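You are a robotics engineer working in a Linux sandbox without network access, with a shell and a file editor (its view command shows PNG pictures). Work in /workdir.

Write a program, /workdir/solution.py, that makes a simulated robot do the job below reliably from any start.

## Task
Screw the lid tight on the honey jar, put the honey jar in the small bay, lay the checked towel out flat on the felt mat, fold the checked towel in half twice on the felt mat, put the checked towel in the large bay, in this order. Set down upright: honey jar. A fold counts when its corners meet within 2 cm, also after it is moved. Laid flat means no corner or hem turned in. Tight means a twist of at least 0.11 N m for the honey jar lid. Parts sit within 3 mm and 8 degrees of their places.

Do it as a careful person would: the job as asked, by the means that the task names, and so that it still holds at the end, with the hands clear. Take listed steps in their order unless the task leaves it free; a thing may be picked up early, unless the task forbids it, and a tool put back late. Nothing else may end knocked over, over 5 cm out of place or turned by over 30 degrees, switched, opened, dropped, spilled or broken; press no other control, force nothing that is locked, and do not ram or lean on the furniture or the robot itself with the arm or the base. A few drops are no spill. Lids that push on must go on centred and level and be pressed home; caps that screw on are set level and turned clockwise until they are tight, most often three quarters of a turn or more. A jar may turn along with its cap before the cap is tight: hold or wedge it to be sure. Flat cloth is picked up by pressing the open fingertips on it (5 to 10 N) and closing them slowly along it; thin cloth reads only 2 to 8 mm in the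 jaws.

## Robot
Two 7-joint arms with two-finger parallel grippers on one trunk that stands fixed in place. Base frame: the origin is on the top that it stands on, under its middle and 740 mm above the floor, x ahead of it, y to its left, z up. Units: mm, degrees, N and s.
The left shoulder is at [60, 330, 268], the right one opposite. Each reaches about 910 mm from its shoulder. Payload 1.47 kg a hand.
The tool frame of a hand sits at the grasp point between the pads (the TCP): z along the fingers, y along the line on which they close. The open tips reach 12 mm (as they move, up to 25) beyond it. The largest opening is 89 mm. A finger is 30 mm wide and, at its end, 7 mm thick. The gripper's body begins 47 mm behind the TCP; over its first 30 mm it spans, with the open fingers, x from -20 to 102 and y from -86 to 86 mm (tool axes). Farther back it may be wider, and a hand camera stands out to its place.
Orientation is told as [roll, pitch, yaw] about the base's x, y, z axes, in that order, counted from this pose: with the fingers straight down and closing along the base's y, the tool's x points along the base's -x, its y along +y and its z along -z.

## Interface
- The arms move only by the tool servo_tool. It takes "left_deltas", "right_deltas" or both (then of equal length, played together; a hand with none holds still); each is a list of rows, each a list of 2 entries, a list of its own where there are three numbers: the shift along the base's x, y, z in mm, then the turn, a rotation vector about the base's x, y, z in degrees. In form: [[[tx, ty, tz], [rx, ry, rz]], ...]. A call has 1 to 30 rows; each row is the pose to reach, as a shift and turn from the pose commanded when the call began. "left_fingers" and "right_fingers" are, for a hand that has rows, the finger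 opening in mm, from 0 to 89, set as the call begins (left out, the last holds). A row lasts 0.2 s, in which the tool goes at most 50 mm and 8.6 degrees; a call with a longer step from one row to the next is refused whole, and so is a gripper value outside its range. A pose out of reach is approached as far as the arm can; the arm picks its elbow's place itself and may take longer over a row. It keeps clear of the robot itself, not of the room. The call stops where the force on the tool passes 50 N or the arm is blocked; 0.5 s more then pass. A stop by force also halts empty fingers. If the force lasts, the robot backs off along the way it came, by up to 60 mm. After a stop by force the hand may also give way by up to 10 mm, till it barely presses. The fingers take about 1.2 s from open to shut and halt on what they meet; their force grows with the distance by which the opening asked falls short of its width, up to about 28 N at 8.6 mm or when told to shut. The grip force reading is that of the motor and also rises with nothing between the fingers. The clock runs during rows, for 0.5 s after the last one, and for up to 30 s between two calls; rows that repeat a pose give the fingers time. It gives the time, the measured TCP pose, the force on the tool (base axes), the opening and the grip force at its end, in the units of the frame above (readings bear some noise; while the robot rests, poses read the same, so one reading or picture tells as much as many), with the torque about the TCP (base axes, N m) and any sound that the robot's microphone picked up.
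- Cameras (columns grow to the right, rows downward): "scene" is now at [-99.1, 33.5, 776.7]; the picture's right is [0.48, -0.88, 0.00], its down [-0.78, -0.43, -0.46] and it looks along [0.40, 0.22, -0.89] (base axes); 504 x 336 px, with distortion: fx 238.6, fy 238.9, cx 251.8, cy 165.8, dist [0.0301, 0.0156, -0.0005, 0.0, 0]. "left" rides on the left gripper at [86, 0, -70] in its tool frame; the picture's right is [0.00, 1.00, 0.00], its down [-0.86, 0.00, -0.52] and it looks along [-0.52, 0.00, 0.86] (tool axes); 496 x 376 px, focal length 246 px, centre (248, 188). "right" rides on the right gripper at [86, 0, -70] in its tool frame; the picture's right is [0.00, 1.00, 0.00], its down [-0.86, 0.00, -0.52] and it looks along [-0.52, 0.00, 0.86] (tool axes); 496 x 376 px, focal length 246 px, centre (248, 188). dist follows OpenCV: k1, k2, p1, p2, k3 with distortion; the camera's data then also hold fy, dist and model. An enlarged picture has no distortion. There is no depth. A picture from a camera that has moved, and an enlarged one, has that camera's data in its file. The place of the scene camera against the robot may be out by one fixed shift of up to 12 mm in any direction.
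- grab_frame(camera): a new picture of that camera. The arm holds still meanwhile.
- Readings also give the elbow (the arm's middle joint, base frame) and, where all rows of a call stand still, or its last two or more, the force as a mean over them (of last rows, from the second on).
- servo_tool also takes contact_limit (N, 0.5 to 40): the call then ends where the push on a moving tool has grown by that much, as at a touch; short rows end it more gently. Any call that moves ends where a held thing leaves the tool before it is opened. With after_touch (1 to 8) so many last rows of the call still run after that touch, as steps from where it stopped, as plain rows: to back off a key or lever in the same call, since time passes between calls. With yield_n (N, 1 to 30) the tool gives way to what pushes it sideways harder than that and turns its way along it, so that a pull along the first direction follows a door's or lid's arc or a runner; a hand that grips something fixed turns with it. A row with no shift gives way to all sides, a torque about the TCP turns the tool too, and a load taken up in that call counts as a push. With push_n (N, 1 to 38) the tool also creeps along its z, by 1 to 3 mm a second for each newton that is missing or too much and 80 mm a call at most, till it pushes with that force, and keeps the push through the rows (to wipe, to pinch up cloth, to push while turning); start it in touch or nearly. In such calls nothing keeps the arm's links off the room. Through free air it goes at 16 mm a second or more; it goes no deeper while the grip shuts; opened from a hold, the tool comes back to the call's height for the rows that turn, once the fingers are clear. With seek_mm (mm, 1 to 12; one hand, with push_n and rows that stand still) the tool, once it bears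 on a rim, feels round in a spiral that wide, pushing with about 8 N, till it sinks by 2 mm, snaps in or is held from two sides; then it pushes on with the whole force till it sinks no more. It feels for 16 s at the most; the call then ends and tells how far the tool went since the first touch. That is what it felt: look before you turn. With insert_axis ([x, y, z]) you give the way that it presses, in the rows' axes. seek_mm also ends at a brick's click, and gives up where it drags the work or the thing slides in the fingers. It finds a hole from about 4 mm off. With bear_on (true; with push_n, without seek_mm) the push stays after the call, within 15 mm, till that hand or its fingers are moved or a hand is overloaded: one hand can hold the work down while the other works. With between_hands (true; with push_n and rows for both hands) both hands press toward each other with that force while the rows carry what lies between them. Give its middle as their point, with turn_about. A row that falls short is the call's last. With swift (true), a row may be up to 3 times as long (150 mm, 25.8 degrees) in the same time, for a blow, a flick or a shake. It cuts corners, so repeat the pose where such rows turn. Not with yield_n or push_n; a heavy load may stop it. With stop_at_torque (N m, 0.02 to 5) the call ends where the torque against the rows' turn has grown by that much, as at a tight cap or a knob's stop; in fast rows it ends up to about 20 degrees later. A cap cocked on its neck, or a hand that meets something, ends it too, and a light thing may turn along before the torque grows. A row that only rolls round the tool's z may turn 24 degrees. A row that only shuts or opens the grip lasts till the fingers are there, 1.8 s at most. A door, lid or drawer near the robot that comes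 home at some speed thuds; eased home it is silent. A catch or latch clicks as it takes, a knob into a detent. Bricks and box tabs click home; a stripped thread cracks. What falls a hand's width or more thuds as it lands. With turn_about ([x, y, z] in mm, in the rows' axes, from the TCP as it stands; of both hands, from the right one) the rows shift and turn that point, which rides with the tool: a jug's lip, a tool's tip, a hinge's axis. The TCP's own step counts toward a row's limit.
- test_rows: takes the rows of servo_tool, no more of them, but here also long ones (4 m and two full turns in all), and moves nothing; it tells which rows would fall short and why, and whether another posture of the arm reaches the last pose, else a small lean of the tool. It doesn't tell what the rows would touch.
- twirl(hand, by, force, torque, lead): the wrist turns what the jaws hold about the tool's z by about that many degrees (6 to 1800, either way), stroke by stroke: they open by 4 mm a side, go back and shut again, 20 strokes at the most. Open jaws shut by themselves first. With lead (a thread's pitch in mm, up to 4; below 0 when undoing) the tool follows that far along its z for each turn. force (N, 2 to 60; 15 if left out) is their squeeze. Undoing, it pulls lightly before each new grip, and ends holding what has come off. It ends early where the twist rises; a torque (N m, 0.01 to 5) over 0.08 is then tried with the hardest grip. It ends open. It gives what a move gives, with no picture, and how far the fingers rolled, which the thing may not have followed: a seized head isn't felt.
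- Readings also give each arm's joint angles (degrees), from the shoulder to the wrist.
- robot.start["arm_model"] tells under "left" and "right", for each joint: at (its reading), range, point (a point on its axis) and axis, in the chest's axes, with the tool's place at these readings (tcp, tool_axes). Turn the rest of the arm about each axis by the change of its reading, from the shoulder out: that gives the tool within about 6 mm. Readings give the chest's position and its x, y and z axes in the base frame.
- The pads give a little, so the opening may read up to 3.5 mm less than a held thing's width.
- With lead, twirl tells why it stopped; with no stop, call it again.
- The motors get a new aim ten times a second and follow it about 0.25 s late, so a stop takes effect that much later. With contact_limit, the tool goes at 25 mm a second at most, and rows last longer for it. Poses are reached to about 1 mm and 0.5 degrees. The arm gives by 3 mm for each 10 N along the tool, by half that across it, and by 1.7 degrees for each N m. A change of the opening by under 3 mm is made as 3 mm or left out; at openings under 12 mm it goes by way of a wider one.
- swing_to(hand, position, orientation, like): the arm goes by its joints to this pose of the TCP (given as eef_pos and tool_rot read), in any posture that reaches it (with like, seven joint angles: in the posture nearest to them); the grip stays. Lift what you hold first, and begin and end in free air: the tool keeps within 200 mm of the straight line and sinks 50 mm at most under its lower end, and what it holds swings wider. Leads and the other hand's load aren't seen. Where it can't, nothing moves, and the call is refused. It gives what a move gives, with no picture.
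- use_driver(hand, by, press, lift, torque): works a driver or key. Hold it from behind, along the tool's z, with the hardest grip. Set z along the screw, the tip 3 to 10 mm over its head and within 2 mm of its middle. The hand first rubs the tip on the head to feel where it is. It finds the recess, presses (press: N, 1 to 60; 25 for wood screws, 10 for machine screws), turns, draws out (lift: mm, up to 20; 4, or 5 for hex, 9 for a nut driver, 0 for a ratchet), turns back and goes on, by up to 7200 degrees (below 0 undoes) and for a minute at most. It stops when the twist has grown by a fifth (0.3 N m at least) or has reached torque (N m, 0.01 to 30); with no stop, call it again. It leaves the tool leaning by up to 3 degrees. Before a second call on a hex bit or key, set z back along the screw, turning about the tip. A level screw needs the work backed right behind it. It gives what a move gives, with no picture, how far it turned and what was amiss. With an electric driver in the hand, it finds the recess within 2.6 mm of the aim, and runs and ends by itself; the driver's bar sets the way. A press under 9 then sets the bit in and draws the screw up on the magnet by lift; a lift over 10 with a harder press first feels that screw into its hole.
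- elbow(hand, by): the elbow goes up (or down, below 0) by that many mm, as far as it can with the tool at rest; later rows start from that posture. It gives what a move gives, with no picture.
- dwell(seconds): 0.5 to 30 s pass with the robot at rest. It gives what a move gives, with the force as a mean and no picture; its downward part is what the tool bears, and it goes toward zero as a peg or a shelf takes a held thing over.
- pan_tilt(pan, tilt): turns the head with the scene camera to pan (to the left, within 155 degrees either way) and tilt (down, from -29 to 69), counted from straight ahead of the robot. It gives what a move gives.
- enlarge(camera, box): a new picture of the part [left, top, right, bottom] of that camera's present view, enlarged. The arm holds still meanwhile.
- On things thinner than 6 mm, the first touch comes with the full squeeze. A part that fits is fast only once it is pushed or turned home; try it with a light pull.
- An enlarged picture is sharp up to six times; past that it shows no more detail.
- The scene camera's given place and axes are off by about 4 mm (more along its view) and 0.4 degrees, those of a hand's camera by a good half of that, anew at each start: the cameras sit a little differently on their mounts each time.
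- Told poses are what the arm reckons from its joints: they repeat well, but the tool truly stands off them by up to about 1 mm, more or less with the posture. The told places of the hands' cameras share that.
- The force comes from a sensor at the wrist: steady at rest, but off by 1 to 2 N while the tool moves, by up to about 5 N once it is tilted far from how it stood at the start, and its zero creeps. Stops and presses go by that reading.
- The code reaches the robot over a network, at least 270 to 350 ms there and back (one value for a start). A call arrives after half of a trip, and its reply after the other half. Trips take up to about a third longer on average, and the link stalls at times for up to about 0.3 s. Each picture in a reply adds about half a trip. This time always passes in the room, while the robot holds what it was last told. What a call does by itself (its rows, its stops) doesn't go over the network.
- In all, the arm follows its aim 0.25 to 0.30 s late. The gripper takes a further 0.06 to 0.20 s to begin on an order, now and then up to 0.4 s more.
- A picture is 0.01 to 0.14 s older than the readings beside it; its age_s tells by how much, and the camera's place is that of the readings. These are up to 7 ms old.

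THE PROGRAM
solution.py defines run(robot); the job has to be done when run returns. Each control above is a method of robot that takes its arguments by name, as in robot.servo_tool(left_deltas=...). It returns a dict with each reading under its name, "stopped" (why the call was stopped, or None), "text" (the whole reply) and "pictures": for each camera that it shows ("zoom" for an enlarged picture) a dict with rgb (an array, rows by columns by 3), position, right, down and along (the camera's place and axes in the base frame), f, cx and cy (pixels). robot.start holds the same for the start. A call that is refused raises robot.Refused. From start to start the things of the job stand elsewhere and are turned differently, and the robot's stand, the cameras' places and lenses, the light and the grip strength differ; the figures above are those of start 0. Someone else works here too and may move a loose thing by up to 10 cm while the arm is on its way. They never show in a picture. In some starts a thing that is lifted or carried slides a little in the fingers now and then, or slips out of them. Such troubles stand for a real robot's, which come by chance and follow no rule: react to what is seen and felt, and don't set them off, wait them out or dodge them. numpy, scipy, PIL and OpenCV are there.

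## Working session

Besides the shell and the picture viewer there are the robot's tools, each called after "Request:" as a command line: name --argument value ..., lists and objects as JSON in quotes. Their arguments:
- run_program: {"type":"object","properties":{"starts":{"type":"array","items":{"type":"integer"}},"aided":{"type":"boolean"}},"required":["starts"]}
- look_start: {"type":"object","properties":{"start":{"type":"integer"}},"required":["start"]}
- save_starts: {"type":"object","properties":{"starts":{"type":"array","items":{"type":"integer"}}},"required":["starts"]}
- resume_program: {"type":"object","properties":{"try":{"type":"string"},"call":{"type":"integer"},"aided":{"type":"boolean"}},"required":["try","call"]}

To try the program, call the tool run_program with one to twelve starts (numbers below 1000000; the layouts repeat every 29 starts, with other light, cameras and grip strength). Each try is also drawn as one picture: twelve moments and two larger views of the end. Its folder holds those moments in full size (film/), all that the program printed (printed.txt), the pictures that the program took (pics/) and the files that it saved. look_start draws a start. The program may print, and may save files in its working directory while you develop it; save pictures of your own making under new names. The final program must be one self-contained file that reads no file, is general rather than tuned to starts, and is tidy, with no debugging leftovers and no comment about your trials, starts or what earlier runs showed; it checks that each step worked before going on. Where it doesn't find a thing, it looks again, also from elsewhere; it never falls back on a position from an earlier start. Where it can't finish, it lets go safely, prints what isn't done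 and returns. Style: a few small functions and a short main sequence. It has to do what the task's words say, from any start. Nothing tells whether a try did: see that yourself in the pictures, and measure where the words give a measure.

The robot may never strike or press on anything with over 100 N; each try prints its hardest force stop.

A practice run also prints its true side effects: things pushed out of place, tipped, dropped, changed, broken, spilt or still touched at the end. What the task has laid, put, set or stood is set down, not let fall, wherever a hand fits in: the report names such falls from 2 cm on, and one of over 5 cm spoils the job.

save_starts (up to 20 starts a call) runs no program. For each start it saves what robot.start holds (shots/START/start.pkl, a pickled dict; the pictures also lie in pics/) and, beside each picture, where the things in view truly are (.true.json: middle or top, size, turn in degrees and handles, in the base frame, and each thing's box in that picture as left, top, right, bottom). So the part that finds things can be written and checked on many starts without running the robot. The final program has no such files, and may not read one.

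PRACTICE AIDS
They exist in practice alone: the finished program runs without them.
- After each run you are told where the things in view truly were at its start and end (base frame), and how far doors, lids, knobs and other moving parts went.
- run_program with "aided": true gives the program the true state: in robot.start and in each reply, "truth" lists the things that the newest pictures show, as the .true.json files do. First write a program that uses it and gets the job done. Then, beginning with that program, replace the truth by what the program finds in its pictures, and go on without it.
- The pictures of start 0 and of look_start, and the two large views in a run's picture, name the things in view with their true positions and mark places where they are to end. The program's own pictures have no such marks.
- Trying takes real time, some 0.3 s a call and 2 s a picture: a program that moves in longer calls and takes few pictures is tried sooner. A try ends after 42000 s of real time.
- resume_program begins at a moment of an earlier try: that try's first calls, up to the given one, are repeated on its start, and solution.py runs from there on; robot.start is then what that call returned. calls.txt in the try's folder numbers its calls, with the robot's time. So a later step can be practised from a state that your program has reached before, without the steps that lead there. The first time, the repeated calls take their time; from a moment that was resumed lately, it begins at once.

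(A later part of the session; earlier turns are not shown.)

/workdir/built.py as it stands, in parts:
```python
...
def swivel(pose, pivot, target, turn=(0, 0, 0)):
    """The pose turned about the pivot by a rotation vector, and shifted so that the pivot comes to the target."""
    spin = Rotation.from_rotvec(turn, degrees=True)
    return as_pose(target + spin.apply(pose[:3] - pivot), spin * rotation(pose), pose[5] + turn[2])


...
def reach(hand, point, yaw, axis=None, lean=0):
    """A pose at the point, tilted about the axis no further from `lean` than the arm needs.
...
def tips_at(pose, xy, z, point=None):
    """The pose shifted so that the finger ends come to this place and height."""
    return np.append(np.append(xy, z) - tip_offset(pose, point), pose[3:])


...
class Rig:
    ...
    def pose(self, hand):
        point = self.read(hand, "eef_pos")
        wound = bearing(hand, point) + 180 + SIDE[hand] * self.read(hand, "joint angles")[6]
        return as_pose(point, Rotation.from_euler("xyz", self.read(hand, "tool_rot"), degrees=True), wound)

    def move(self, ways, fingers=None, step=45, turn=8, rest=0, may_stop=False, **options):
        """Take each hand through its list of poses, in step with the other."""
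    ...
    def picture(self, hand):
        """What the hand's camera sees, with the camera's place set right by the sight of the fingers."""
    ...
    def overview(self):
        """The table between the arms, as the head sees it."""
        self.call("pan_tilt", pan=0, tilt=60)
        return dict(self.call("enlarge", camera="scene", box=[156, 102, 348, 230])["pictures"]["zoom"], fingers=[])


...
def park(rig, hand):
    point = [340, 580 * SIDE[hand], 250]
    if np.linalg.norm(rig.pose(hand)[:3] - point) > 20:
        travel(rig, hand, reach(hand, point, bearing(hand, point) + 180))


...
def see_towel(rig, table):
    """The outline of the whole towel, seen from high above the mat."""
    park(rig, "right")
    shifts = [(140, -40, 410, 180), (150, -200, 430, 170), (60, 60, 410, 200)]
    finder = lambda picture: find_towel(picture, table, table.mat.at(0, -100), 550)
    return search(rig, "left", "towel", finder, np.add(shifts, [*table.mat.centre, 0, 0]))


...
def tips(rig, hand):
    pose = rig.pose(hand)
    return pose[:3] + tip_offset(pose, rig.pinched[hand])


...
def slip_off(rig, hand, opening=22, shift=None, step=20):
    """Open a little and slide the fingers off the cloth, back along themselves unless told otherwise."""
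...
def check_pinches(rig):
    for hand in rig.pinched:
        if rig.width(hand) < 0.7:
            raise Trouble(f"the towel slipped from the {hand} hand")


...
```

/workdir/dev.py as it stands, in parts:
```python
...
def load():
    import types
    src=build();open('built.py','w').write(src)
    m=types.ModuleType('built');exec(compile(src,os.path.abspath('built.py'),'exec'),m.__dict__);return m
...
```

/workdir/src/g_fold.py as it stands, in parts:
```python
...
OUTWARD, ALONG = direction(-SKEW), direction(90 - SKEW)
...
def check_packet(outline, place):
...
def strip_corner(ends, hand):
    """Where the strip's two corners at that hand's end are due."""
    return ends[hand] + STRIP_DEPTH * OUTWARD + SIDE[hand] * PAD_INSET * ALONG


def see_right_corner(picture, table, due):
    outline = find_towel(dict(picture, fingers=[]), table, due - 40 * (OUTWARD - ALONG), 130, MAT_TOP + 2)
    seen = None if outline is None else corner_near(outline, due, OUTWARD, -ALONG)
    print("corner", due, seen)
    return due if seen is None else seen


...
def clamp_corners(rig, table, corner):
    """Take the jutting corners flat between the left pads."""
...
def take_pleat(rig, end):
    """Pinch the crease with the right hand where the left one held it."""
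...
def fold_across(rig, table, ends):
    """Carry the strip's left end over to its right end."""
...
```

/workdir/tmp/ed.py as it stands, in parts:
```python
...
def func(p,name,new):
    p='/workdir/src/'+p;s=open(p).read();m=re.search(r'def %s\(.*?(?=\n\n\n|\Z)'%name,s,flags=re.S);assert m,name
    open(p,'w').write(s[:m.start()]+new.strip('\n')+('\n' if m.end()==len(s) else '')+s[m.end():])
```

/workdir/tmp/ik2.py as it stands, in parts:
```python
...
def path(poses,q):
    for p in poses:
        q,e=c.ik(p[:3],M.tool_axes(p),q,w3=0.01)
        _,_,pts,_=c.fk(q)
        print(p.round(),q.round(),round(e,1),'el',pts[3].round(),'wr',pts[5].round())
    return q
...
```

```bash
cd /workdir; for s in 48 54 29 31 51 38 44 45 49; do echo "== $s"; grep -n "stopped\|^>>>" runs/068_start$s/log.txt | grep -v "contact\|VARIANT" | cut -c1-170 | head -24; done
```

```text
== 48
72:>>> span 424.13613155242683
118:>>> span 468.36168881412743
134:      ! stopped in row 2 (right hand): the force on the tool passed its limit at 65 N (the readings are from after the stop); the commanded pose is now the measured o
136:>>> fold_and_stow: stopped in row 2 (right hand): the force on the tool passed its limit at 65 N (the readings are from after the stop); the commanded pose is now the
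189:      ! stopped in row 1 (left hand): the held thing left the tool; the commanded pose is now the measured one
221:      ! stopped in row 22 (left hand): the held thing left the tool; the commanded pose is now the measured one
223:>>> fold_and_stow: stopped in row 22 (left hand): the held thing left the tool; the commanded pose is now the measured one
237:>>> TROUBLE stopped in row 22 (left hand): the held thing left the tool; the commanded pose is now the measured one ['fold_and_stow', 'spread', 'hold_diagonal', 'take
238:>>> DONE
== 54
115:>>> span 468.79803579116805
165:>>> span 382.92257198067716
177:>>> trails [np.float64(232.0), np.float64(233.0), np.float64(230.0)]
204:>>> near {'left': array([267.6, 285.2]), 'right': array([263.6, -69.7])} [np.float64(2.84033598208456), np.float64(0.8739128781127062)]
247:>>> span 377.5996398692377
259:>>> trails [np.float64(233.0), np.float64(230.0), np.float64(226.0)]
282:>>> near {'left': array([273.4, 281. ]), 'right': array([ 262.8, -127.5])} [np.float64(4.30665575069034), np.float64(4.909322033898505)]
326:>>> span 381.66927425079876
338:>>> trails [np.float64(220.0), np.float64(216.0), np.float64(211.0)]
362:>>> near {'left': array([290.4, 290.2]), 'right': array([ 274.6, -166.1])} [np.float64(2.2534524467962225), np.float64(0.492710412756813)]
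414:>>> flat 1.018 [  9.9 -54.5  14.8   5.9] [1.  4.3 1.8 4. ]
454:      ! stopped in row 1 (right hand): the held thing left the tool; the commanded pose is now the measured one
493:>>> span 442.6668402469079
505:>>> trails [np.float64(166.0), np.float64(190.0), np.float64(212.0)]
528:>>> TROUBLE late
== 29
72:>>> span 419.1109203840582
121:>>> span 468.98143654240204
199:>>> span 403.35345245457427
211:>>> trails [np.float64(237.0), np.float64(250.0), np.float64(258.0)]
233:>>> near {'left': array([229.2, 387.6]), 'right': array([270.3, -71.8])} [np.float64(2.9648897643703465), np.float64(5.653545974238103)]
286:>>> flat 1.033 [2.2 3.2 7.4 8.4] [1.4 2.9 7.4 0.3]
290:>>> brink 524.6068115234375
294:>>> side [array([136.4, 394.6]), array([464.4, 395.6])]
304:      ! stopped in row 2 (left hand): the force on the tool passed its limit at 58 N (the readings are from after the stop); the commanded pose is now the measured on
312:>>> side [array([462.8, -53.1]), array([132.8, -51.1])]
333:>>> span 436.7250867111124
359:>>> corners [548.1 363. ] 2.8 [ 1.4  0.  24.5]
374:>>> pleat 12.4 [ 2.6 -1.5 -0.2]
381:>>> corner [384.8 -64.5] [378.7 -63.2]
431:>>> packet on the mat [328.9  27.3] [175.2 258. ] 0.8936345380555263
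435:>>> side [array([293.6, 174.3]), array([449.6, 108.3])]
467:>>> TROUBLE late
== 31
130:>>> span 470.21111951894295
183:>>> span 441.830958818196
195:>>> trails [np.float64(223.0), np.float64(218.0), np.float64(210.0)]
218:>>> near {'left': array([301. , 312.4]), 'right': array([ 276.6, -151. ])} [np.float64(6.630025890968997), np.float64(4.239675683287042)]
270:>>> flat 1.04 [ 7.8 14.7  8.  10.6] [4.9 0.5 7.  9.6]
274:>>> brink 525.0858036005178
278:>>> side [array([135.1, 290.1]), array([461.1, 300.1])]
288:      ! stopped in row 1 (left hand): the force on the tool passed its limit at 65 N (the readings are from after the stop); the commanded pose is now the measured on
297:>>> side [array([ 468.3, -148.6]), array([ 134.3, -150.6])]
321:>>> span 434.57550258332935
347:>>> corners [549.2 302.3] 2.3 [ 1.4  0.  24.5]
364:>>> pleat 2.3 [ 3.3 -0.5 -0.5]
370:>>> corner [ 385.7 -123.1] [ 382.1 -124.1]
406:>>> packet on the mat [338.7 -21.5] [177.  216.7] 0.9085791570789813
410:>>> side [array([291.4, 103. ]), array([454.9,  47.5])]
459:>>> clamp 3.5
473:>>> TROUBLE late
== 51
68:>>> span 469.9192598850403
117:>>> span 440.04634552588146
129:>>> trails [np.float64(228.0), np.float64(227.0), np.float64(227.0)]
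152:>>> near {'left': array([319.7, 451. ]), 'right': array([322. ,  -7.9])} [np.float64(1.2632916090828439), np.float64(0.4889104675201496)]
204:>>> flat 1.038 [ 5.2 13.4 10.6  7.9] [2.2 5.1 4.4 1.3]
208:>>> brink 574.014345000662
212:>>> side [array([181.6, 445. ]), array([514.6, 448. ])]
229:>>> side [array([513.2,  -0.6]), array([183.2,  -4.6])]
251:>>> span 436.49531568640623
277:>>> corners [598.1 336.5] 2.3 [ 1.7  0.  24.5]
293:>>> pleat 6.1 [ 5.5 -2.2 -0.6]
299:>>> corner [434.2 -89. ] [431.3 -84.5]
349:>>> packet on the mat [360.7 -60.9] [185.3 350. ] 0.6899228723979269
350:>>> fold_and_stow: the towel is not folded evenly on the mat
365:      ! stopped in row 3 (left hand): the force on the tool passed its limit at 57 N (the readings are from after the stop); the commanded pose is now the measured on
367:>>> fold_and_stow: stopped in row 3 (left hand): the force on the tool passed its limit at 57 N (the readings are from after the stop); the commanded pose is now the 
375:>>> TROUBLE stopped in row 3 (left hand): the force on the tool passed its limit at 57 N (the readings are from after the stop); the commanded pose is now the measure
376:>>> DONE
== 38
70:>>> span 468.5583864684426
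119:>>> span 356.13653969060397
131:>>> trails [np.float64(221.0), np.float64(217.0), np.float64(206.0)]
154:>>> near {'left': array([347.6, 360.4]), 'right': array([326.3, -72.3])} [np.float64(3.9336565943377715), np.float64(2.796853922140029)]
197:>>> span 437.95759115346965
209:>>> trails [np.float64(221.0), np.float64(224.0), np.float64(224.0)]
233:>>> near {'left': array([324.7, 348.5]), 'right': array([ 328.6, -106.8])} [np.float64(3.386374615497262), np.float64(1.2540788888118406)]
284:>>> flat 1.041 [15.  13.9  8.2  5.1] [3.3 3.6 0.7 5.2]
288:>>> brink 575.0440711975098
292:>>> side [array([192.9, 343.6]), array([525.9, 339.6])]
308:>>> side [array([ 519. , -108.8]), array([180. , -95.8])]
329:>>> span 434.24239991141684
355:>>> corners [599.1 335.9] 2.7 [ 1.9  0.  24.5]
371:>>> pleat 3.1 [ 5.8 -2.1 -0.7]
376:      ! stopped in row 1 (left hand): the arm was blocked (forearm on something outside); the commanded pose is now the measured one
378:>>> fold_and_stow: stopped in row 1 (left hand): the arm was blocked (forearm on something outside); the commanded pose is now the measured one
474:>>> TROUBLE late
== 44
66:>>> span 445.5274855305469
114:>>> span 469.4554520455647
165:>>> span 405.81509200596497
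177:>>> trails [np.float64(215.0), np.float64(231.0), np.float64(238.0)]
201:>>> near {'left': array([321.9, 342.3]), 'right': array([ 371.6, -111.4])} [np.float64(2.0907872018071454), np.float64(1.5401419902238769)]
254:>>> flat 1.023 [10.4 10.8  2.6  2.1] [3.9 2.  0.9 6.5]
258:>>> brink 575.1450843811035
262:>>> side [array([185.6, 346.9]), array([515.6, 338.9])]
279:>>> side [array([ 509.3, -107.4]), array([174.3, -94.4])]
300:>>> span 434.26377603820754
326:>>> corners [599.6 336.6] 2.8 [ 2.5  0.  24.5]
341:>>> pleat 11.2 [ 3.1 -1.  -0.6]
348:>>> corner [436.5 -88.5] [434.5 -91.2]
398:>>> packet on the mat [382.7  -0.9] [176.3 244.3] 0.865573774006214
402:>>> side [array([345.9, 140.1]), array([504.9,  78.6])]
449:>>> clamp 3.6
463:>>> TROUBLE late
== 45
69:>>> span 470.2645741454376
117:>>> span 407.75820684008903
129:>>> trails [np.float64(211.0), np.float64(225.0), np.float64(239.0)]
152:>>> near {'left': array([207. , 263.3]), 'right': array([ 254.4, -167. ])} [np.float64(4.838007425049899), np.float64(1.1807061747326153)]
196:>>> span 416.38204950650436
208:>>> trails [np.float64(213.0), np.float64(222.0), np.float64(214.0)]
232:>>> near {'left': array([240.8, 250.7]), 'right': array([ 226.5, -138.9])} [np.float64(7.407659043091365), np.float64(4.445646228441696)]
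277:>>> span 376.94426493345867
290:>>> trails [np.float64(213.0), np.float64(227.0), np.float64(225.0)]
314:>>> near {'left': array([214.9, 290. ]), 'right': array([ 228.8, -123.9])} [np.float64(18.5513379002843), np.float64(4.287339832225594)]
357:>>> span 409.93620307081596
369:>>> trails [np.float64(213.0), np.float64(230.0), np.float64(237.0)]
392:>>> near {'left': array([226.4, 314.6]), 'right': array([ 230.4, -148. ])} [np.float64(3.082378151269896), np.float64(3.8058594818600233)]
445:>>> flat 1.022 [-6.1  1.5 10.3  5.3] [1.7 4.9 7.3 5.9]
449:>>> brink 474.729248046875
453:>>> side [array([117.9, 290.8]), array([434.9, 293.8])]
469:>>> side [array([ 436.6, -149.5]), array([ 105.6, -144.5])]
491:>>> span 431.77383223618966
517:>>> corners [498.3 304.9] 2.7 [ 2.2  0.  24.5]
537:>>> pleat 2.7 [ 4.1 -2.1  0.2]
542:>>> TROUBLE late
== 49
67:>>> span 471.0286767094475
116:>>> span 404.92861275516805
128:>>> trails [np.float64(234.0), np.float64(229.0), np.float64(219.0)]
153:>>> near {'left': array([368.7, 318.8]), 'right': array([ 329.2, -137.2])} [np.float64(4.097943116107214), np.float64(0.2792502605270013)]
203:>>> flat 1.039 [ 4.8 15.7 11.1  6.3] [3.4 5.5 8.  4.2]
207:>>> brink 575.428466796875
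211:>>> side [array([183.5, 287.9]), array([512.5, 296.9])]
229:>>> side [array([ 517.1, -150. ]), array([ 185.1, -158. ])]
251:>>> span 437.3693913709619
277:>>> corners [599.3 301.9] 2.4 [ 1.9  0.  24.5]
296:>>> pleat 3.2 [ 4.5 -1.7 -0.3]
303:>>> corner [ 435.2 -126.3] [ 431.  -122.9]
355:>>> packet on the mat [379.  -30.4] [181.3 229.4] 0.9328240467516696
359:>>> side [array([340.7, 100.1]), array([502.7,  37.1])]
406:>>> clamp 5.1
433:>>> packet in the large bay [276.  535.9] [274.3 181.2] 0.8705753731756798
434:>>> DONE
```

```bash
cd /workdir; sed -n 122,137p runs/068_start48/log.txt | cut -c1-230; echo ...; sed -n 168,224p runs/068_start48/log.txt | grep -v "bay\|felt\|tray" | cut -c1-210; echo; echo 29; sed -n 296,306p runs/068_start29/log.txt| cut -c1-230; echo 31; sed -n 280,290p runs/068_start31/log.txt | cut -c1-230; echo 38; sed -n 368,377p runs/068_start38/log.txt | cut -c1-230
```

```text
      * checked towel [[592, -229, 115], [566, 127, -58], [602, 246, 113], [581, -116, -122]] open=0.2 top=145
#46 t=117.9 r=1490 servo_tool carry<carry_edge 
      l [280.2 233.7  63.8] [ 0  0 76] F[-0.1  0.3  0.4] T[-0.08, -0.04, -0.01] w=2.2/26.0 el[-14 388 551] j7=-73
      r [ 295.4 -228.2   86.7] [   0    4 -153] F[ 6.2  2.4 38. ] T[0.04, -0.76, 0.01] w=3.0/11.0 el[ -41 -380  544] j7=-1
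      * honey jar [323, -243, 31] yaw=60 tilt=0
      * checked towel [[290, -220, 49], [466, 143, 4], [287, 244, 22], [527, -109, 4]] open=0.42 top=78
#47 t=119.5 r=1518 pan_tilt overview<hold_long_edge pan=0 tilt=60
      * checked towel [[290, -220, 49], [466, 143, 4], [288, 244, 22], [526, -110, 4]] open=0.42 top=78
#48 t=119.5 r=1526 enlarge overview<hold_long_edge camera=scene box=[156, 102, 348, 230]
      * checked towel [[289, -220, 49], [465, 143, 4], [288, 244, 22], [526, -110, 4]] open=0.42 top=78
#49 t=121.3 r=1552 servo_tool carry<drop_end 
      r [ 293.3 -228.2   87.2] [   1    3 -153] F[-1.2  1.1  2.7] T[0.04, -0.05, 0.01] w=3.0/11.1 el[ -43 -380  543] j7=-1
      ! stopped in row 2 (right hand): the force on the tool passed its limit at 65 N (the readings are from after the stop); the commanded pose is now the measured one
      * checked towel [[286, -217, 52], [465, 143, 4], [288, 244, 22], [522, -112, 4]] open=0.41 top=79
>>> fold_and_stow: stopped in row 2 (right hand): the force on the tool passed its limit at 65 N (the readings are from after the stop); the commanded pose is now the measured one
#50 t=123.4 r=1584 servo_tool release<put_towel_back left_fingers=44
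...
#63 t=152.0 r=1814 swing_to travel<look 
      l [455.4 119.2 410.2] [   0    0 -180] F[-0.4  0.  -0.2] T[-0.02, -0.06, 0.01] w=69.6/0.1 el[ 89 313 564] j7=28
#64 t=153.5 r=1817 servo_tool travel<look left_fingers=89
      l [455.8 119.7 409.9] [   0    0 -180] F[0.1 0.  0.3] T[0.0, 0.01, 0.01] w=88.8/0.0 el[ 88 314 564] j7=28
#65 t=153.5 r=1819 grab_frame look<search camera=left
#66 t=156.7 r=1827 swing_to travel<look 
      l [339.2 207.1 219.7] [  0   0 156] F[-0.4 -0.1  0.1] T[0.01, -0.06, 0.01] w=88.8/0.1 el[-43 378 543] j7=0
#67 t=156.7 r=1829 grab_frame look<see_tip camera=left
#68 t=160.7 r=1839 servo_tool press<pinch left_fingers=44
      l [336.2 194.5 104.3] [ 0  0 67] F[0.3 0.  0.1] T[-0.01, 0.05, 0.01] w=44.4/0.1 el[ 28 379 560] j7=-80
#69 t=162.2 r=1847 servo_tool press<pinch 
      l [335.9 195.6  29.8] [ 0  0 67] F[-0.8  1.5  3.1] T[-0.07, -0.19, 0.04] w=44.0/0.1 el[ 90 325 564] j7=-83
      * checked towel [[310, 218, 4], [410, -138, 11], [332, -26, 4], [271, -41, 4]] open=0.26 top=53
#70 t=163.6 r=1864 servo_tool press<pinch push_n=7 left_fingers=44
      l [336.9 195.2  29.4] [ 0  0 67] F[-0.3  1.4  5.6] T[-0.08, -0.19, 0.04] w=44.8/1.0 el[ 91 324 564] j7=-83
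      * checked towel [[311, 218, 4], [410, -138, 11], [332, -26, 4], [271, -41, 4]] open=0.25 top=53
#71 t=169.7 r=1943 servo_tool nip<pinch push_n=7 left_fingers=0
      l [337.1 193.9  29.9] [ 0  0 67] F[ 0.7 -0.5  7. ] T[0.04, -0.05, 0.0] w=1.1/2.4 el[ 90 324 564] j7=-84
      * checked towel [[332, 210, 4], [410, -138, 11], [332, -26, 4], [271, -42, 4]] open=0.25 top=53
#72 t=171.0 r=1955 servo_tool rise<nip 
      l [335.5 195.8  41.4] [ 0  0 67] F[-0.5 -0.1  0.4] T[0.01, -0.07, 0.01] w=0.0/0.1 el[ 78 336 565] j7=-83
      ! stopped in row 1 (left hand): the held thing left the tool; the commanded pose is now the measured one
      * checked towel [[304, 221, 4], [410, -138, 11], [332, -26, 4], [271, -42, 4]] open=0.26 top=53
#73 t=172.1 r=1960 servo_tool rise<nip 
      l [336.8 193.6  44.2] [-1  0 67] F[-0.2  0.2  0.2] T[-0.04, -0.03, 0.0] w=0.0/0.1 el[ 77 337 565] j7=-82
#74 t=174.2 r=1972 servo_tool release<nip left_fingers=44
      l [337.  193.9  44.2] [-1  0 67] F[-0.3  0.1  0. ] T[-0.02, -0.03, 0.01] w=43.7/0.1 el[ 77 337 565] j7=-82
      * checked towel [[306, 208, 4], [410, -138, 11], [332, -26, 4], [271, -42, 4]] open=0.26 top=53
#75 t=175.5 r=1980 servo_tool rise<release 
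      l [336.9 194.3  89.5] [-1  0 67] F[ 0.2 -0.4  0.2] T[0.06, 0.02, 0.0] w=43.7/0.0 el[ 38 370 562] j7=-80
      * checked towel [[304, 211, 4], [410, -138, 11], [332, -26, 4], [271, -42, 4]] open=0.26 top=53
#76 t=176.8 r=1983 servo_tool withdraw<travel 
      l [336.2 194.8 140.1] [-1  0 67] F[ 0.1 -0.2  0.4] T[0.03, 0.01, 0.01] w=43.7/0.2 el[  4 396 553] j7=-79
#77 t=179.4 r=1988 swing_to travel<look 
      l [338.9 206.1 219.7] [  0   0 156] F[-0.4  0.1  0.3] T[-0.01, -0.06, 0.01] w=43.7/0.0 el[-45 371 544] j7=0
#78 t=181.1 r=1991 servo_tool travel<look left_fingers=89
      l [339.  206.1 219.6] [  0   0 156] F[-0.6  0.1  0.4] T[-0.02, -0.08, 0.01] w=88.8/0.0 el[-45 371 544] j7=0
#79 t=181.1 r=1993 grab_frame look<see_tip camera=left
#80 t=184.8 r=2000 servo_tool press<pinch left_fingers=50
      l [341.3 198.1 104.4] [ 0  0 74] F[-0.2 -0.1  0.2] T[0.02, -0.03, 0.01] w=50.0/0.1 el[ 29 369 561] j7=-75
#81 t=186.3 r=2006 servo_tool press<pinch 
      l [341.9 198.7  29.5] [ 0  0 74] F[-0.3  0.   2.2] T[-0.02, -0.17, 0.01] w=50.0/0.2 el[ 92 321 564] j7=-78
      * checked towel [[303, 212, 4], [410, -138, 11], [332, -26, 4], [271, -42, 4]] open=0.26 top=53
#82 t=187.8 r=2017 servo_tool press<pinch push_n=7 left_fingers=50
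      l [342.5 198.4  28.4] [-1  0 75] F[0.4 0.9 5.9] T[-0.03, -0.18, 0.04] w=50.3/1.6 el[ 93 320 564] j7=-78
#83 t=190.9 r=2045 servo_tool nip<pinch push_n=7 left_fingers=0
      l [342.7 198.   30.3] [ 0  0 74] F[-0.4 -0.7  5.9] T[-0.07, -0.03, 0.0] w=1.5/25.4 el[ 91 322 564] j7=-79
      * checked towel [[324, 207, 4], [410, -138, 11], [332, -26, 4], [271, -42, 4]] open=0.25 top=53
#84 t=192.0 r=2061 servo_tool rise<nip 
      l [341.1 198.8  41.6] [ 0  0 74] F[-0.1  0.3  0.2] T[-0.03, -0.01, 0.0] w=1.5/25.8 el[ 80 331 565] j7=-78
      * checked towel [[310, 201, 4], [410, -138, 11], [332, -26, 4], [271, -42, 4]] open=0.25 top=53
#85 t=197.0 r=2123 servo_tool carry<take_tail 
      l [ 314.6 -139.7  587.6] [ 21  19 167] F[ 0.7 -0.2 -0.4] T[0.01, 0.06, -0.05] w=0.0/21.4 el[100 268 557] j7=46
      ! stopped in row 22 (left hand): the held thing left the tool; the commanded pose is now the measured one
      * checked towel [[380, -244, 1], [406, -162, 6], [283, -198, 1], [377, -221, 24]] open=0.13 top=86
>>> fold_and_stow: stopped in row 22 (left hand): the held thing left the tool; the commanded pose is now the measured one
#86 t=199.2 r=2138 servo_tool release<put_towel_back left_fingers=44

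29
      l [301.1 385.1 104.4] [  0   0 -90] F[ 0.1  0.  -0.3] T[0.01, 0.03, 0.0] w=44.0/0.0 el[-62 295 537] j7=76
#112 t=238.9 r=2575 servo_tool press<pinch 
      l [300.  384.7  28.8] [  0   0 -90] F[ 0.2  0.1 -0.2] T[-0.01, 0.04, 0.0] w=44.0/0.1 el[ 32 319 564] j7=76
#113 t=240.9 r=2590 servo_tool press<pinch push_n=7 left_fingers=44
      l [301.5 384.7  28.2] [  0   0 -90] F[-0.5 -1.3  6.8] T[0.05, 0.07, -0.01] w=41.5/2.1 el[ 34 320 564] j7=76
      * checked towel [[141, 399, 4], [135, -54, 4], [458, -58, 7], [463, 396, 4]] open=1.0 top=9
#114 t=244.0 r=2619 servo_tool nip<pinch push_n=7 left_fingers=0
      l [300.8 384.6  29.1] [  0   0 -90] F[-1.7 -0.7  4.5] T[0.02, 0.11, -0.02] w=2.5/20.8 el[ 32 319 564] j7=76
      ! stopped in row 2 (left hand): the force on the tool passed its limit at 58 N (the readings are from after the stop); the commanded pose is now the measured one
      * checked towel [[158, 405, 4], [134, -52, 4], [459, -55, 7], [444, 401, 4]] open=0.96 top=20
#115 t=245.0 r=2633 servo_tool rise<nip 
31
      l [297.8 285.8 104.4] [  0   0 -88] F[ 0.1 -0.2 -0.5] T[0.04, 0.01, 0.0] w=44.1/0.1 el[-74 343 534] j7=99
#105 t=223.9 r=2313 servo_tool press<pinch 
      l [298.9 286.1  28.8] [  0   0 -88] F[-0.1 -0.5  0.1] T[0.01, -0.01, -0.01] w=44.1/0.1 el[ 26 329 564] j7=99
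#106 t=225.9 r=2323 servo_tool press<pinch push_n=7 left_fingers=44
      l [299.6 285.5  28.5] [  0   0 -88] F[-0.7  0.7  7.5] T[0.02, 0.1, -0.01] w=43.3/2.5 el[ 26 329 564] j7=99
      * checked towel [[137, -151, 6], [143, 294, 4], [457, 304, 4], [465, -153, 5]] open=1.0 top=12
#107 t=229.1 r=2345 servo_tool nip<pinch push_n=7 left_fingers=0
      l [298.4 285.8  29.8] [  0   0 -88] F[-0.4 -0.2  1.6] T[0.02, 0.04, 0.0] w=2.7/8.5 el[ 23 329 563] j7=99
      ! stopped in row 1 (left hand): the force on the tool passed its limit at 65 N (the readings are from after the stop); the commanded pose is now the measured one
      * checked towel [[138, -152, 7], [159, 299, 4], [441, 307, 4], [466, -150, 5]] open=0.96 top=20
#108 t=230.3 r=2355 servo_tool rise<nip 
38
#138 t=298.5 r=2933 servo_tool rise<nip 
      r [467.8 372.6  38.7] [   4   25 -111] F[ 5.8 -2.1 -0.7] T[-0.09, -0.18, 0.01] w=3.1/9.2 el[230 -87 294] j7=0
      * checked towel [[434, -81, 6], [600, 334, 8], [599, 338, 8], [434, -80, 4]] open=0.5 top=30
>>> pleat 3.1 [ 5.8 -2.1 -0.7]
#139 t=300.5 r=2967 servo_tool carry_end<fold_across 
      l [595.7 338.3   9.2] [ 75   0 167] F[-2.3  0.7  1.7] T[-0.02, 0.04, 0.11] w=2.3/27.5 el[260 550 248] j7=-27
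      r [468.4 370.7  35. ] [   4   24 -110] F[ 1.8 -0.5 -1.3] T[-0.01, -0.11, -0.03] w=2.7/7.0 el[230 -87 294] j7=0
      ! the left forearm leant on something, up to 34 N
      ! stopped in row 1 (left hand): the arm was blocked (forearm on something outside); the commanded pose is now the measured one
      * checked towel [[434, -81, 6], [599, 334, 9], [598, 337, 9], [434, -80, 4]] open=0.5 top=28
```

```bash
cd /workdir; grep -ho "passed its limit at [0-9]* N" runs/0[3-6]*/log.txt | awk '{print $5}' | sort -n | tr '\n' ' '; echo; grep -B4 "passed its limit" runs/0[4-6]*/log.txt | grep "#" | awk '{print $1,$5}' | sed 's/runs.//;s/.log.txt-/ /' | tr '\n' ';'; echo; grep -l "leant on" runs/06*/log.txt; grep -h "leant on" runs/06*/log.txt | sort | uniq -c; ls runs/068_start38 runs/068_start38/film; python3 - <<E
import json,glob
f=sorted(glob.glob('/workdir/runs/068_start38/my/*.json'))[-1]
for n,t in json.load(open(f))['truth'].items():print(n,{k:v for k,v in t.items() if k in('centre','top','size')})
E
grep -A8 "^#12[6-9]\|^#13[0-2]" runs/068_start38/log.txt | grep "^#\| l \[" | cut -c1-170 | head -20
```

```text
50 50 50 57 57 57 58 58 60 60 61 63 65 65 65 66 66 66 66 69 69 70 
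058_start0 #381 nip<pinch;058_start26 #122 press<pinch;058_start26 #123 press<pinch;058_start26 #164 press<pinch;058_start26 #165 press<pinch;059_start31 #244 press<pinch;059_start31 #245 nip<pinch;059_start31 #253 rise<nip;059_start41 #173 nip<pinch;064_start37 #184 nip<pinch;065_start37 #28 overview<hold_long_edge;065_start37 #29 overview<hold_long_edge;065_start37 #30 carry<drop_end;065_start37 #35 withdraw<open_up;065_start37 #36 open_up<let_go;066_start47 #101 press<pinch;066_start47 #102 nip<pinch;066_start50 #170 nip<pinch;067_start49 #13 nip<pinch;068_start29 #114 nip<pinch;068_start31 #107 nip<pinch;068_start48 #48 overview<hold_long_edge;068_start48 #49 carry<drop_end;068_start51 #137 press<pinch;068_start51 #138 press<pinch;068_start51 #140 withdraw<open_up;068_start51 #141 open_up<let_go;
runs/064_start44/log.txt
runs/066_start49/log.txt
runs/068_start38/log.txt
      1       ! the left forearm leant on something, up to 14 N
      1       ! the left forearm leant on something, up to 17 N
      1       ! the left forearm leant on something, up to 34 N
      1       ! the left forearm leant on something, up to 67 N
runs/068_start38:
built.py
calls.txt
film
film.png
log.txt
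my
pics
printed.txt
solution.py

runs/068_start38/film:
00_0s.png
01_34s.png
02_51s.png
03_77s.png
04_93s.png
05_121s.png
06_147s.png
07_184s.png
08_215s.png
09_270s.png
10_321s.png
11_393s.png
honey jar {'centre': [185.0, -224.0, 31.0], 'size': [52.0, 51.0, 62.0]}
honey jar lid {'centre': [430.0, -226.0, 6.0], 'size': [49.0, 49.0, 12.0]}
small bay {'top': [477.0, 585.0, 6.0], 'size': [232.0, 84.0]}
checked towel {'centre': [290.0, 410.0, 62.0]}
felt mat {'top': [315.0, 160.0, 3.0], 'size': [550.0, 410.0]}
large bay {'top': [280.0, 585.0, 6.0], 'size': [232.0, 298.0]}
gift tray {'centre': [325.0, 585.0, 20.0], 'size': [244.0, 400.0, 40.0]}
candle {'centre': [-105.0, -340.0, 50.0], 'size': [50.0, 50.0, 100.0]}
#126 t=267.8 r=2633 servo_tool carry<draw_strip 
      l [457.6 377.5  32.1] [   0    0 -110] F[-0.7 -0.3  1.2] T[0.02, -0.14, -0.01] w=2.7/5.6 el[158 345 549] j7=63
#127 t=269.9 r=2658 servo_tool release<fold_lengthwise left_fingers=24 right_fingers=24
      l [457.6 377.3  32.1] [   0    0 -110] F[-0.6  0.   0.4] T[-0.01, -0.1, -0.01] w=23.9/0.1 el[158 345 549] j7=64
#128 t=271.2 r=2671 servo_tool rise<release 
      l [457.3 377.3  77.3] [   0    0 -110] F[-0.6 -0.4  0.2] T[0.05, -0.09, -0.01] w=23.9/0.0 el[122 338 559] j7=63
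#129 t=274.3 r=2680 servo_tool clamp_corners<fold_across left_fingers=60
      l [545.2 351.5 169.7] [   0    0 -180] F[-0.7 -0.1  0.1] T[0.02, -0.11, -0.01] w=60.1/0.1 el[147 337 553] j7=-1
#130 t=277.8 r=2689 servo_tool clamp_corners<fold_across 
      l [635.  354.2   7. ] [ 76   0 168] F[-1.1 -0.2  0.5] T[0.05, -0.01, 0.2] w=60.1/0.1 el[322 469 247] j7=-40
#131 t=280.3 r=2695 servo_tool clamp_corners<fold_across contact_limit=3
      l [597.  338.9   5.1] [ 75   0 168] F[-0.2 -0.2  0.6] T[0.09, 0.02, 0.08] w=60.1/0.0 el[312 482 314] j7=-48
#132 t=282.4 r=2711 servo_tool clamp_corners<fold_across left_fingers=0
      l [597.5 337.4   8.3] [ 75   0 168] F[-1.5 -1.   5.1] T[-0.11, 0.1, 0.15] w=2.7/27.6 el[312 481 315] j7=-48
#133 t=288.7 r=2788 servo_tool take_pleat<fold_across 
#134 t=291.2 r=2823 servo_tool press<pinch right_fingers=48
#135 t=293.5 r=2855 servo_tool press<pinch 
```

```bash
cd /workdir; for d in runs/06[678]_start*; do grep -m1 -A1 "carry_end" $d/log.txt | tail -1 | sed -E "s/F\[.*w=/w=/; s/^/${d:5} /" ; done; grep -B3 -A3 "leant on" runs/064_start44/log.txt runs/066_start49/log.txt | cut -c1-200; python3 - <<E
import json,glob
for f in sorted(glob.glob('/workdir/runs/068_start38/my/1[34]*.json'))[:1]+sorted(glob.glob('/workdir/runs/068_start33/my/127*.json')):
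    j=json.load(open(f));print(f,j['state']['left_joint angles'])
E
```

```text
066_start30       l [431.9 -33.4 144.2] [ 20   7 164] w=2.5/27.9 el[137 281 551] j7=3
066_start31       l [441.7 -28.4 163.6] [ 20   7 164] w=2.3/28.1 el[133 286 553] j7=3
066_start32       l [488.   19.5 139.7] [ 20   7 164] w=2.3/28.0 el[162 291 545] j7=-4
066_start36       l [434.2 -33.  143.3] [ 20   7 164] w=2.6/28.0 el[139 281 551] j7=3
066_start39       l [439.5 -29.3 162.4] [ 20   6 164] w=2.9/27.1 el[134 285 553] j7=4
066_start43       l [483.1  20.9 164.1] [ 20   7 164] w=2.3/28.1 el[149 301 551] j7=-2
066_start47       l [481.4  24.  141.8] [ 21   7 164] w=2.4/25.4 el[156 299 548] j7=-4
066_start49       l [488.6 -30.1 141. ] [ 20   7 164] w=2.7/27.2 el[177 273 536] j7=2
067_start29       l [429.8  68.2 146.8] [ 20   7 164] w=2.5/20.4 el[ 90 302 563] j7=-13
067_start33       l [481.2  43.  146.3] [ 21   7 164] w=2.4/27.8 el[148 306 551] j7=-7
067_start38       l [480.9  40.  146.8] [ 20   7 164] w=2.3/28.2 el[149 305 551] j7=-5
067_start39       l [430.    8.6 146.8] [ 21   7 164] w=2.6/27.1 el[117 295 558] j7=-3
067_start44       l [479.4  37.5 147.4] [ 20   7 164] w=2.4/27.5 el[149 305 551] j7=-5
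067_start48       l [479.4  42.6 146.7] [ 20   7 164] w=2.2/26.4 el[147 305 552] j7=-5
067_start49       l [480.2   5.8 146.2] [ 20   7 164] w=2.4/26.4 el[159 294 546] j7=-1
067_start50       l [384.   19.8 144.5] [ 20   6 164] w=2.3/27.9 el[ 80 306 564] j7=-4
067_start51       l [480.   42.2 146. ] [ 20   7 164] w=2.3/28.2 el[151 312 551] j7=-4
067_start54       l [429.2   7.9 146.6] [ 20   7 164] w=2.4/25.4 el[117 295 558] j7=-2
068_start29       l [439.8  87.6 103.1] [  5   8 162] w=2.5/20.8 el[147 346 552] j7=24
068_start31       l [440.4  31.8 116.8] [ 20   7 164] w=2.3/28.5 el[134 294 554] j7=-9
068_start33       l [491.4  72.2 115.8] [ 20   7 164] w=2.4/28.2 el[165 311 546] j7=-12
068_start38       l [595.7 338.3   9.2] [ 75   0 167] w=2.3/27.5 el[260 550 248] j7=-27
068_start39       l [437.9  28.1 117.6] [  5   8 162] w=2.6/26.9 el[168 333 545] j7=34
068_start41       l [435.2  20.8 101.7] [  5   8 162] w=2.5/27.7 el[183 332 539] j7=39
068_start44       l [490.7  66.7 101.1] [ 21   7 164] w=2.4/27.6 el[174 309 542] j7=-12
068_start45       l [389.8  41.6 100.6] [ 20   7 164] w=2.4/26.0 el[103 297 561] j7=-13
068_start49       l [487.2  21.9 118.8] [  5   8 162] w=2.4/27.1 el[210 337 525] j7=35
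068_start51       l [486.8  61.2 117.8] [  5   8 162] w=2.3/27.8 el[200 364 528] j7=33
runs/064_start44/log.txt-      * checked towel [[469, 84, 104], [461, 88, 110], [475, 92, 117], [473, 82, 119]] open=0.05 top=342
runs/064_start44/log.txt-#261 t=536.8 r=4667 swing_to lay_in_bay<fold_and_stow 
runs/064_start44/log.txt-      l [125.6 573.4 302.5] [  0   0 101] F[ 0.   0.5 -0.5] T[-0.07, 0.01, 0.05] w=3.2/27.7 el[-93 212 495] j7=-135
runs/064_start44/log.txt:      ! the left forearm leant on something, up to 17 N
runs/064_start44/log.txt-      ! stopped (left hand): the arm was blocked; the commanded pose is now the measured one
runs/064_start44/log.txt-      * checked towel [[140, 522, 91], [143, 531, 97], [148, 517, 104], [138, 519, 106]] open=0.05 top=329
runs/064_start44/log.txt->>> fold_and_stow: stopped (left hand): the arm was blocked; the commanded pose is now the measured one
runs/064_start44/log.txt-#262 t=543.2 r=4789 servo_tool carry<let_go 
runs/064_start44/log.txt-      l [319.9  60.4  85.2] [  0   0 101] F[0.2 0.4 0.1] T[-0.06, 0.07, 0.02] w=3.2/28.2 el[-93 121 415] j7=-80
runs/064_start44/log.txt:      ! the left forearm leant on something, up to 14 N
runs/064_start44/log.txt-      * checked towel [[328, 9, 4], [342, 16, 12], [355, 3, 4], [308, 0, 4]] open=0.13 top=112
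runs/064_start44/log.txt-#263 t=545.2 r=4823 servo_tool release<let_go left_fingers=44
runs/064_start44/log.txt-      l [319.9  60.6  84.9] [  0   0 101] F[0.1 0.6 0.1] T[-0.08, 0.02, 0.01] w=43.2/0.1 el[-92 121 415] j7=-80
--
runs/066_start49/log.txt-      * checked towel [[460, -106, 98], [453, -66, 135], [460, -77, 132], [458, -98, 77]] open=0.06 top=338
runs/066_start49/log.txt-#151 t=308.1 r=3483 swing_to lay_in_bay<fold_and_stow 
runs/066_start49/log.txt-      l [201.3 515.2 341.1] [ 0  0 90] F[ 0.4  0.6 -0.4] T[-0.08, 0.05, 0.0] w=3.2/26.9 el[-114  247  495] j7=-128
runs/066_start49/log.txt:      ! the left forearm leant on something, up to 67 N
runs/066_start49/log.txt-      ! stopped (left hand): the arm was blocked (forearm on something outside); the commanded pose is now the measured one
runs/066_start49/log.txt-      * checked towel [[213, 458, 125], [233, 474, 163], [223, 465, 159], [216, 466, 103]] open=0.06 top=364
runs/066_start49/log.txt->>> fold_and_stow: stopped (left hand): the arm was blocked (forearm on something outside); the commanded pose is now the measured one
/workdir/runs/068_start33/my/127_left.json [-3.9, 11.5, 30.0, 128.6, 24.7, 33.8, -12.0]
```

View /workdir/runs/068_start38/film.png

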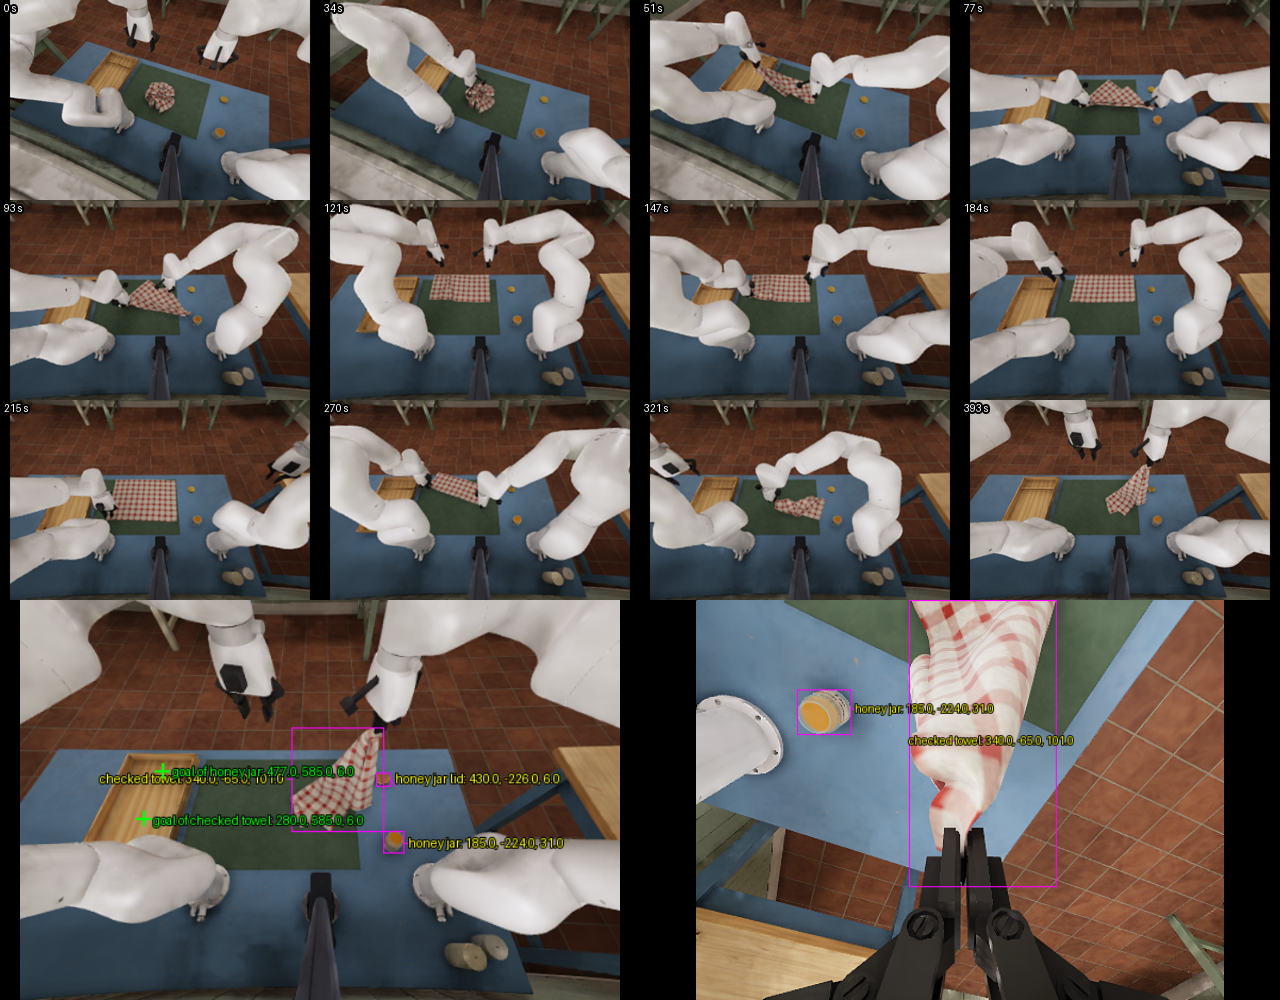

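```bash
cd /workdir; cat > tmp/ik.py <<'E'
import pickle,glob,numpy as np
from scipy.spatial.transform import Rotation as R
from scipy.optimize import least_squares
np.set_printoptions(precision=0,suppress=True)
s=pickle.load(open(sorted(glob.glob('/workdir/shots/*/start.pkl'))[0],'rb'))
am=s['arm_model'];chest=np.array(s['chest position'])
def fk(h,q):
    m=am[h];J=m['joints'] if 'joints' in m else m
    rot=R.identity();t=np.zeros(3);P=[];A=[]
    for j,a in zip(J,q):
        p=rot.apply(j['point'])+t;ax=rot.apply(j['axis']);P.append(p+chest);A.append(ax)
        r=R.from_rotvec(ax*np.radians(a-j['at']));rot=r*rot;t=r.apply(t-p)+p
    return np.array(P),np.array(A),rot.apply(m['tcp'])+t+chest,rot.apply(m['tool_axes'])
def ik(h,pos,rpy,el,q0):
    want=(R.from_euler('xyz',rpy,degrees=True).as_matrix()@np.diag([-1,1,-1])).T
    def f(q):
        P,A,t,ax=fk(h,q);return np.r_[t-pos,200*(ax-want).ravel(),0.3*(P[3]-el)]
    r=least_squares(f,q0);return r.x,r.cost
if __name__=='__main__':
    print([ (j['range']) for j in am['left']['joints']])
    for pos,el,j7 in(([635,354,7],[322,469,247],-40),([597,339,5],[312,482,314],-48),([596,338,9],[260,550,248],-27)):
        best=min((ik('left',pos,[75,0,168],el,[-30,q2,q3,90,q5,60,j7]) for q2 in(20,60) for q3 in(-60,0,60) for q5 in(-90,0,90)),key=lambda r:r[1])
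        P,A,t,ax=fk('left',best[0]);print(best[0],round(best[1]));print(P[3:].round().tolist(),A[4].round(2))
        w=P[5];a=A[4]*np.sign(A[4][0]);print([ (w+a*(x-w[0])/a[0]).round().tolist() for x in(450,477,525,575)])
E
python3 tmp/ik.py
```

```text
Traceback (most recent call last):
  File "/workdir/tmp/ik.py", line 20, in <module>
    print([ (j['range']) for j in am['left']['joints']])
                                  ~~~~~~~~~~^^^^^^^^^^
KeyError: 'joints'
```

```bash
cd /workdir; python3 -c "
import pickle,glob
s=pickle.load(open(sorted(glob.glob('/workdir/shots/*/start.pkl'))[0],'rb'));print(s['arm_model']['left'])"
```

```text
{'at': [-40.17, -29.17, 22.96, 133.4, 11.34, 74.13, 156.95], 'range': [[-175.0, 175.0], [-116.0, 118.0], [-175.0, 175.0], [-3.0, 181.0], [-175.0, 175.0], [-95.0, 178.0], [-175.0, 175.0]], 'point': [[60.0, 330.0, 0.0], [60.0, 330.0, 0.0], [-49.1, 237.9, 255.9], [-3.6, 249.5, 279.4], [324.6, 372.4, 258.7], [324.6, 372.4, 258.7], [394.5, 402.2, 161.7]], 'axis': [[0.0, 0.0, -1.0], [-0.6451, 0.7641, 0.0], [0.3724, 0.3144, -0.8732], [-0.3337, 0.9233, 0.1901], [-0.8851, -0.3763, 0.2739], [-0.391, 0.9204, 0.001], [0.0008, -0.0008, 1.0]], 'slides': [False, False, False, False, False, False, False], 'tcp': [394.4, 402.3, 11.9], 'tool_axes': [[-1.0, 0.0005, 0.0008], [0.0005, 1.0, 0.0008], [-0.0008, 0.0008, -1.0]]}
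```

```bash
cd /workdir; sed -i "s/m=am\[h\];J=.*/m=am[h];J=[dict(at=a,point=p,axis=x) for a,p,x in zip(m['at'],m['point'],m['axis'])]/; /j\['range'\]/d" tmp/ik.py; python3 tmp/ik.py
```

```text
[ -26.  104.  193.    1. -129.  122.  -25.] 0
[[322.0, 469.0, 248.0], [616.0, 593.0, 102.0], [616.0, 593.0, 102.0], [666.0, 496.0, 46.0]] [-1. -0.  0.]
[[450.0, 512.0, 142.0], [477.0, 526.0, 135.0], [525.0, 549.0, 124.0], [575.0, 573.0, 112.0]]
[-34.  71.  18.  67.  39.  95. -49.] 0
[[312.0, 482.0, 314.0], [594.0, 568.0, 124.0], [594.0, 568.0, 124.0], [627.0, 481.0, 44.0]] [-1. -0.  1.]
[[450.0, 541.0, 268.0], [477.0, 546.0, 241.0], [525.0, 555.0, 193.0], [575.0, 564.0, 143.0]]
[123. 271. 240.  70.  -2.  86. -27.] 0
[[258.0, 551.0, 249.0], [578.0, 576.0, 106.0], [578.0, 576.0, 106.0], [626.0, 480.0, 48.0]] [-1.  0.  0.]
[[450.0, 597.0, 174.0], [477.0, 593.0, 160.0], [525.0, 585.0, 134.0], [575.0, 577.0, 108.0]]
```

```bash
cd /workdir; python3 - <<'E'
import sys;sys.path.insert(0,'tmp')
from ed import sub,func
func('src/g_fold.py','fold_across','''def fold_across(rig, table, ends):
    """Carry the strip's left end over to its right end."""
    clamp_corners(rig, table, strip_corner(ends, "left"))
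    take_pleat(rig, ends["left"])
    check_pinches(rig)
    poses, starts = {hand: rig.pose(hand) for hand in HANDS}, {hand: tips(rig, hand)[:2] for hand in HANDS}
    mirrored = {hand: np.array([1, -1]) * ([OUTWARD, ALONG] @ (starts[hand] - strip_corner(ends, "left"))) for hand in HANDS}
    shorts = {"left": VARIANT.get("lag", 40), "right": VARIANT.get("short", 55)}

    def pose_at(hand, corner, short, share, z, turn):
        goal = corner + (mirrored[hand] * [0.98, 1] + [0, short]) @ [OUTWARD, ALONG]
        turn = turn if hand == "left" else min(2 * share, 1) * (VARIANT.get("lean", 20) - np.linalg.norm(poses[hand][3:5]))
        turned = swivel(poses[hand], poses[hand][:3], poses[hand][:3], [*(turn * OUTWARD), 0])
        return tips_at(turned, starts[hand] + share * (goal - starts[hand]), z, rig.pinched[hand])

    def carry_end(corner, *stages):
        rig.move({hand: [pose_at(hand, corner, shorts[hand], *stage) for stage in stages] for hand in HANDS}, step=22, turn=6)
        check_pinches(rig)

    corner, high = strip_corner(ends, "right"), VARIANT.get("high", 30)
    carry_end(corner, (0.04, 45, 5), (0.27, 115, 35), (0.55, 150, 55), (0.8, 85 + high / 2, 55))
    corner = see_right_corner(rig.picture("left"), table, corner)
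    carry_end(corner, (1, high, 55))
    rig.overview()
    slip_off(rig, "right")
    rig.picture("right")
    rig.go("right", np.array([300, -330, 170, 0, 0, 230]))
    park(rig, "right")
    rig.overview()
    rig.go("left", pose_at("left", corner, VARIANT.get("spare", 4), 1, 19, 122), step=10, turn=4)
    rig.picture("left")
    slip_off(rig, "left", 14, np.append(45 * OUTWARD, 0), 15)
    rig.picture("left")
    rig.go("left", rig.pose("left") + [0, 0, 50, 0, 0, 0], reach("left", [*corner, CLEAR_HEIGHT], 180))
    rig.picture("left")
    return check_packet(see_towel(rig, table), "on the mat")
''')
import json
V={}
for s,(short,high,lag,spare) in zip([33,39,44,49,31,38,4,10,15,20,2,9],
  [(55,20,30,4),(70,35,45,4),(85,60,60,4),(55,35,30,8),(70,60,60,8),(45,20,30,8),(70,20,45,4),(60,45,45,8),(100,70,70,4),(70,35,30,8),(55,60,45,4),(85,35,60,8)]):
    V[s]=dict(slack=60,short=short,high=high,lag=lag,spare=spare,openings=[36,46,56]);V[s]['raise']=52
json.dump(dict(minutes=66,variants=V,tries=2),open('tmp/batch.json','w'))
E
V="{'short':85,'high':60,'lag':60}" MAT=315,160 python3 tmp/fake.py | tail -8; V="{'short':45,'high':20,'lag':30}" MAT=215,110 python3 tmp/fake.py | tail -8; cp -r src tmp/src_069; cmp solution.py tmp/batch.py
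```

```text
span 444.0
corners [599.  336.6] 4 [ 2.   0.  24.5]
pleat 4 [ 0.   0.  -2.2]
packet on the mat [397.   39.2] [170. 235.] 0.9999998880377163
side [array([359.8, 179.4]), array([518.5, 118.5])]
clamp 4
packet in the large bay [397.   39.2] [170. 235.] 0.9999998880377163
388.5000000000004 196
span 444.0
corners [499.  303.5] 4 [ 2.   0.  24.5]
pleat 4 [ 0.   0.  -2.2]
packet on the mat [297.    6.2] [170. 235.] 0.9999998818806548
side [array([259.8, 146.3]), array([418.5,  85.4])]
clamp 4
packet in the large bay [297.    6.2] [170. 235.] 0.9999998818806548
385.2000000000004 195
Traceback (most recent call last):
  File "<stdin>", line 3, in <module>
  File "/workdir/tmp/ed.py", line 5, in func
    p='/workdir/src/'+p;s=open(p).read();m=re.search(r'def %s\(.*?(?=\n\n\n|\Z)'%name,s,flags=re.S);assert m,name
                          ~~~~^^^
FileNotFoundError: [Errno 2] No such file or directory: '/workdir/src/src/g_fold.py'
```

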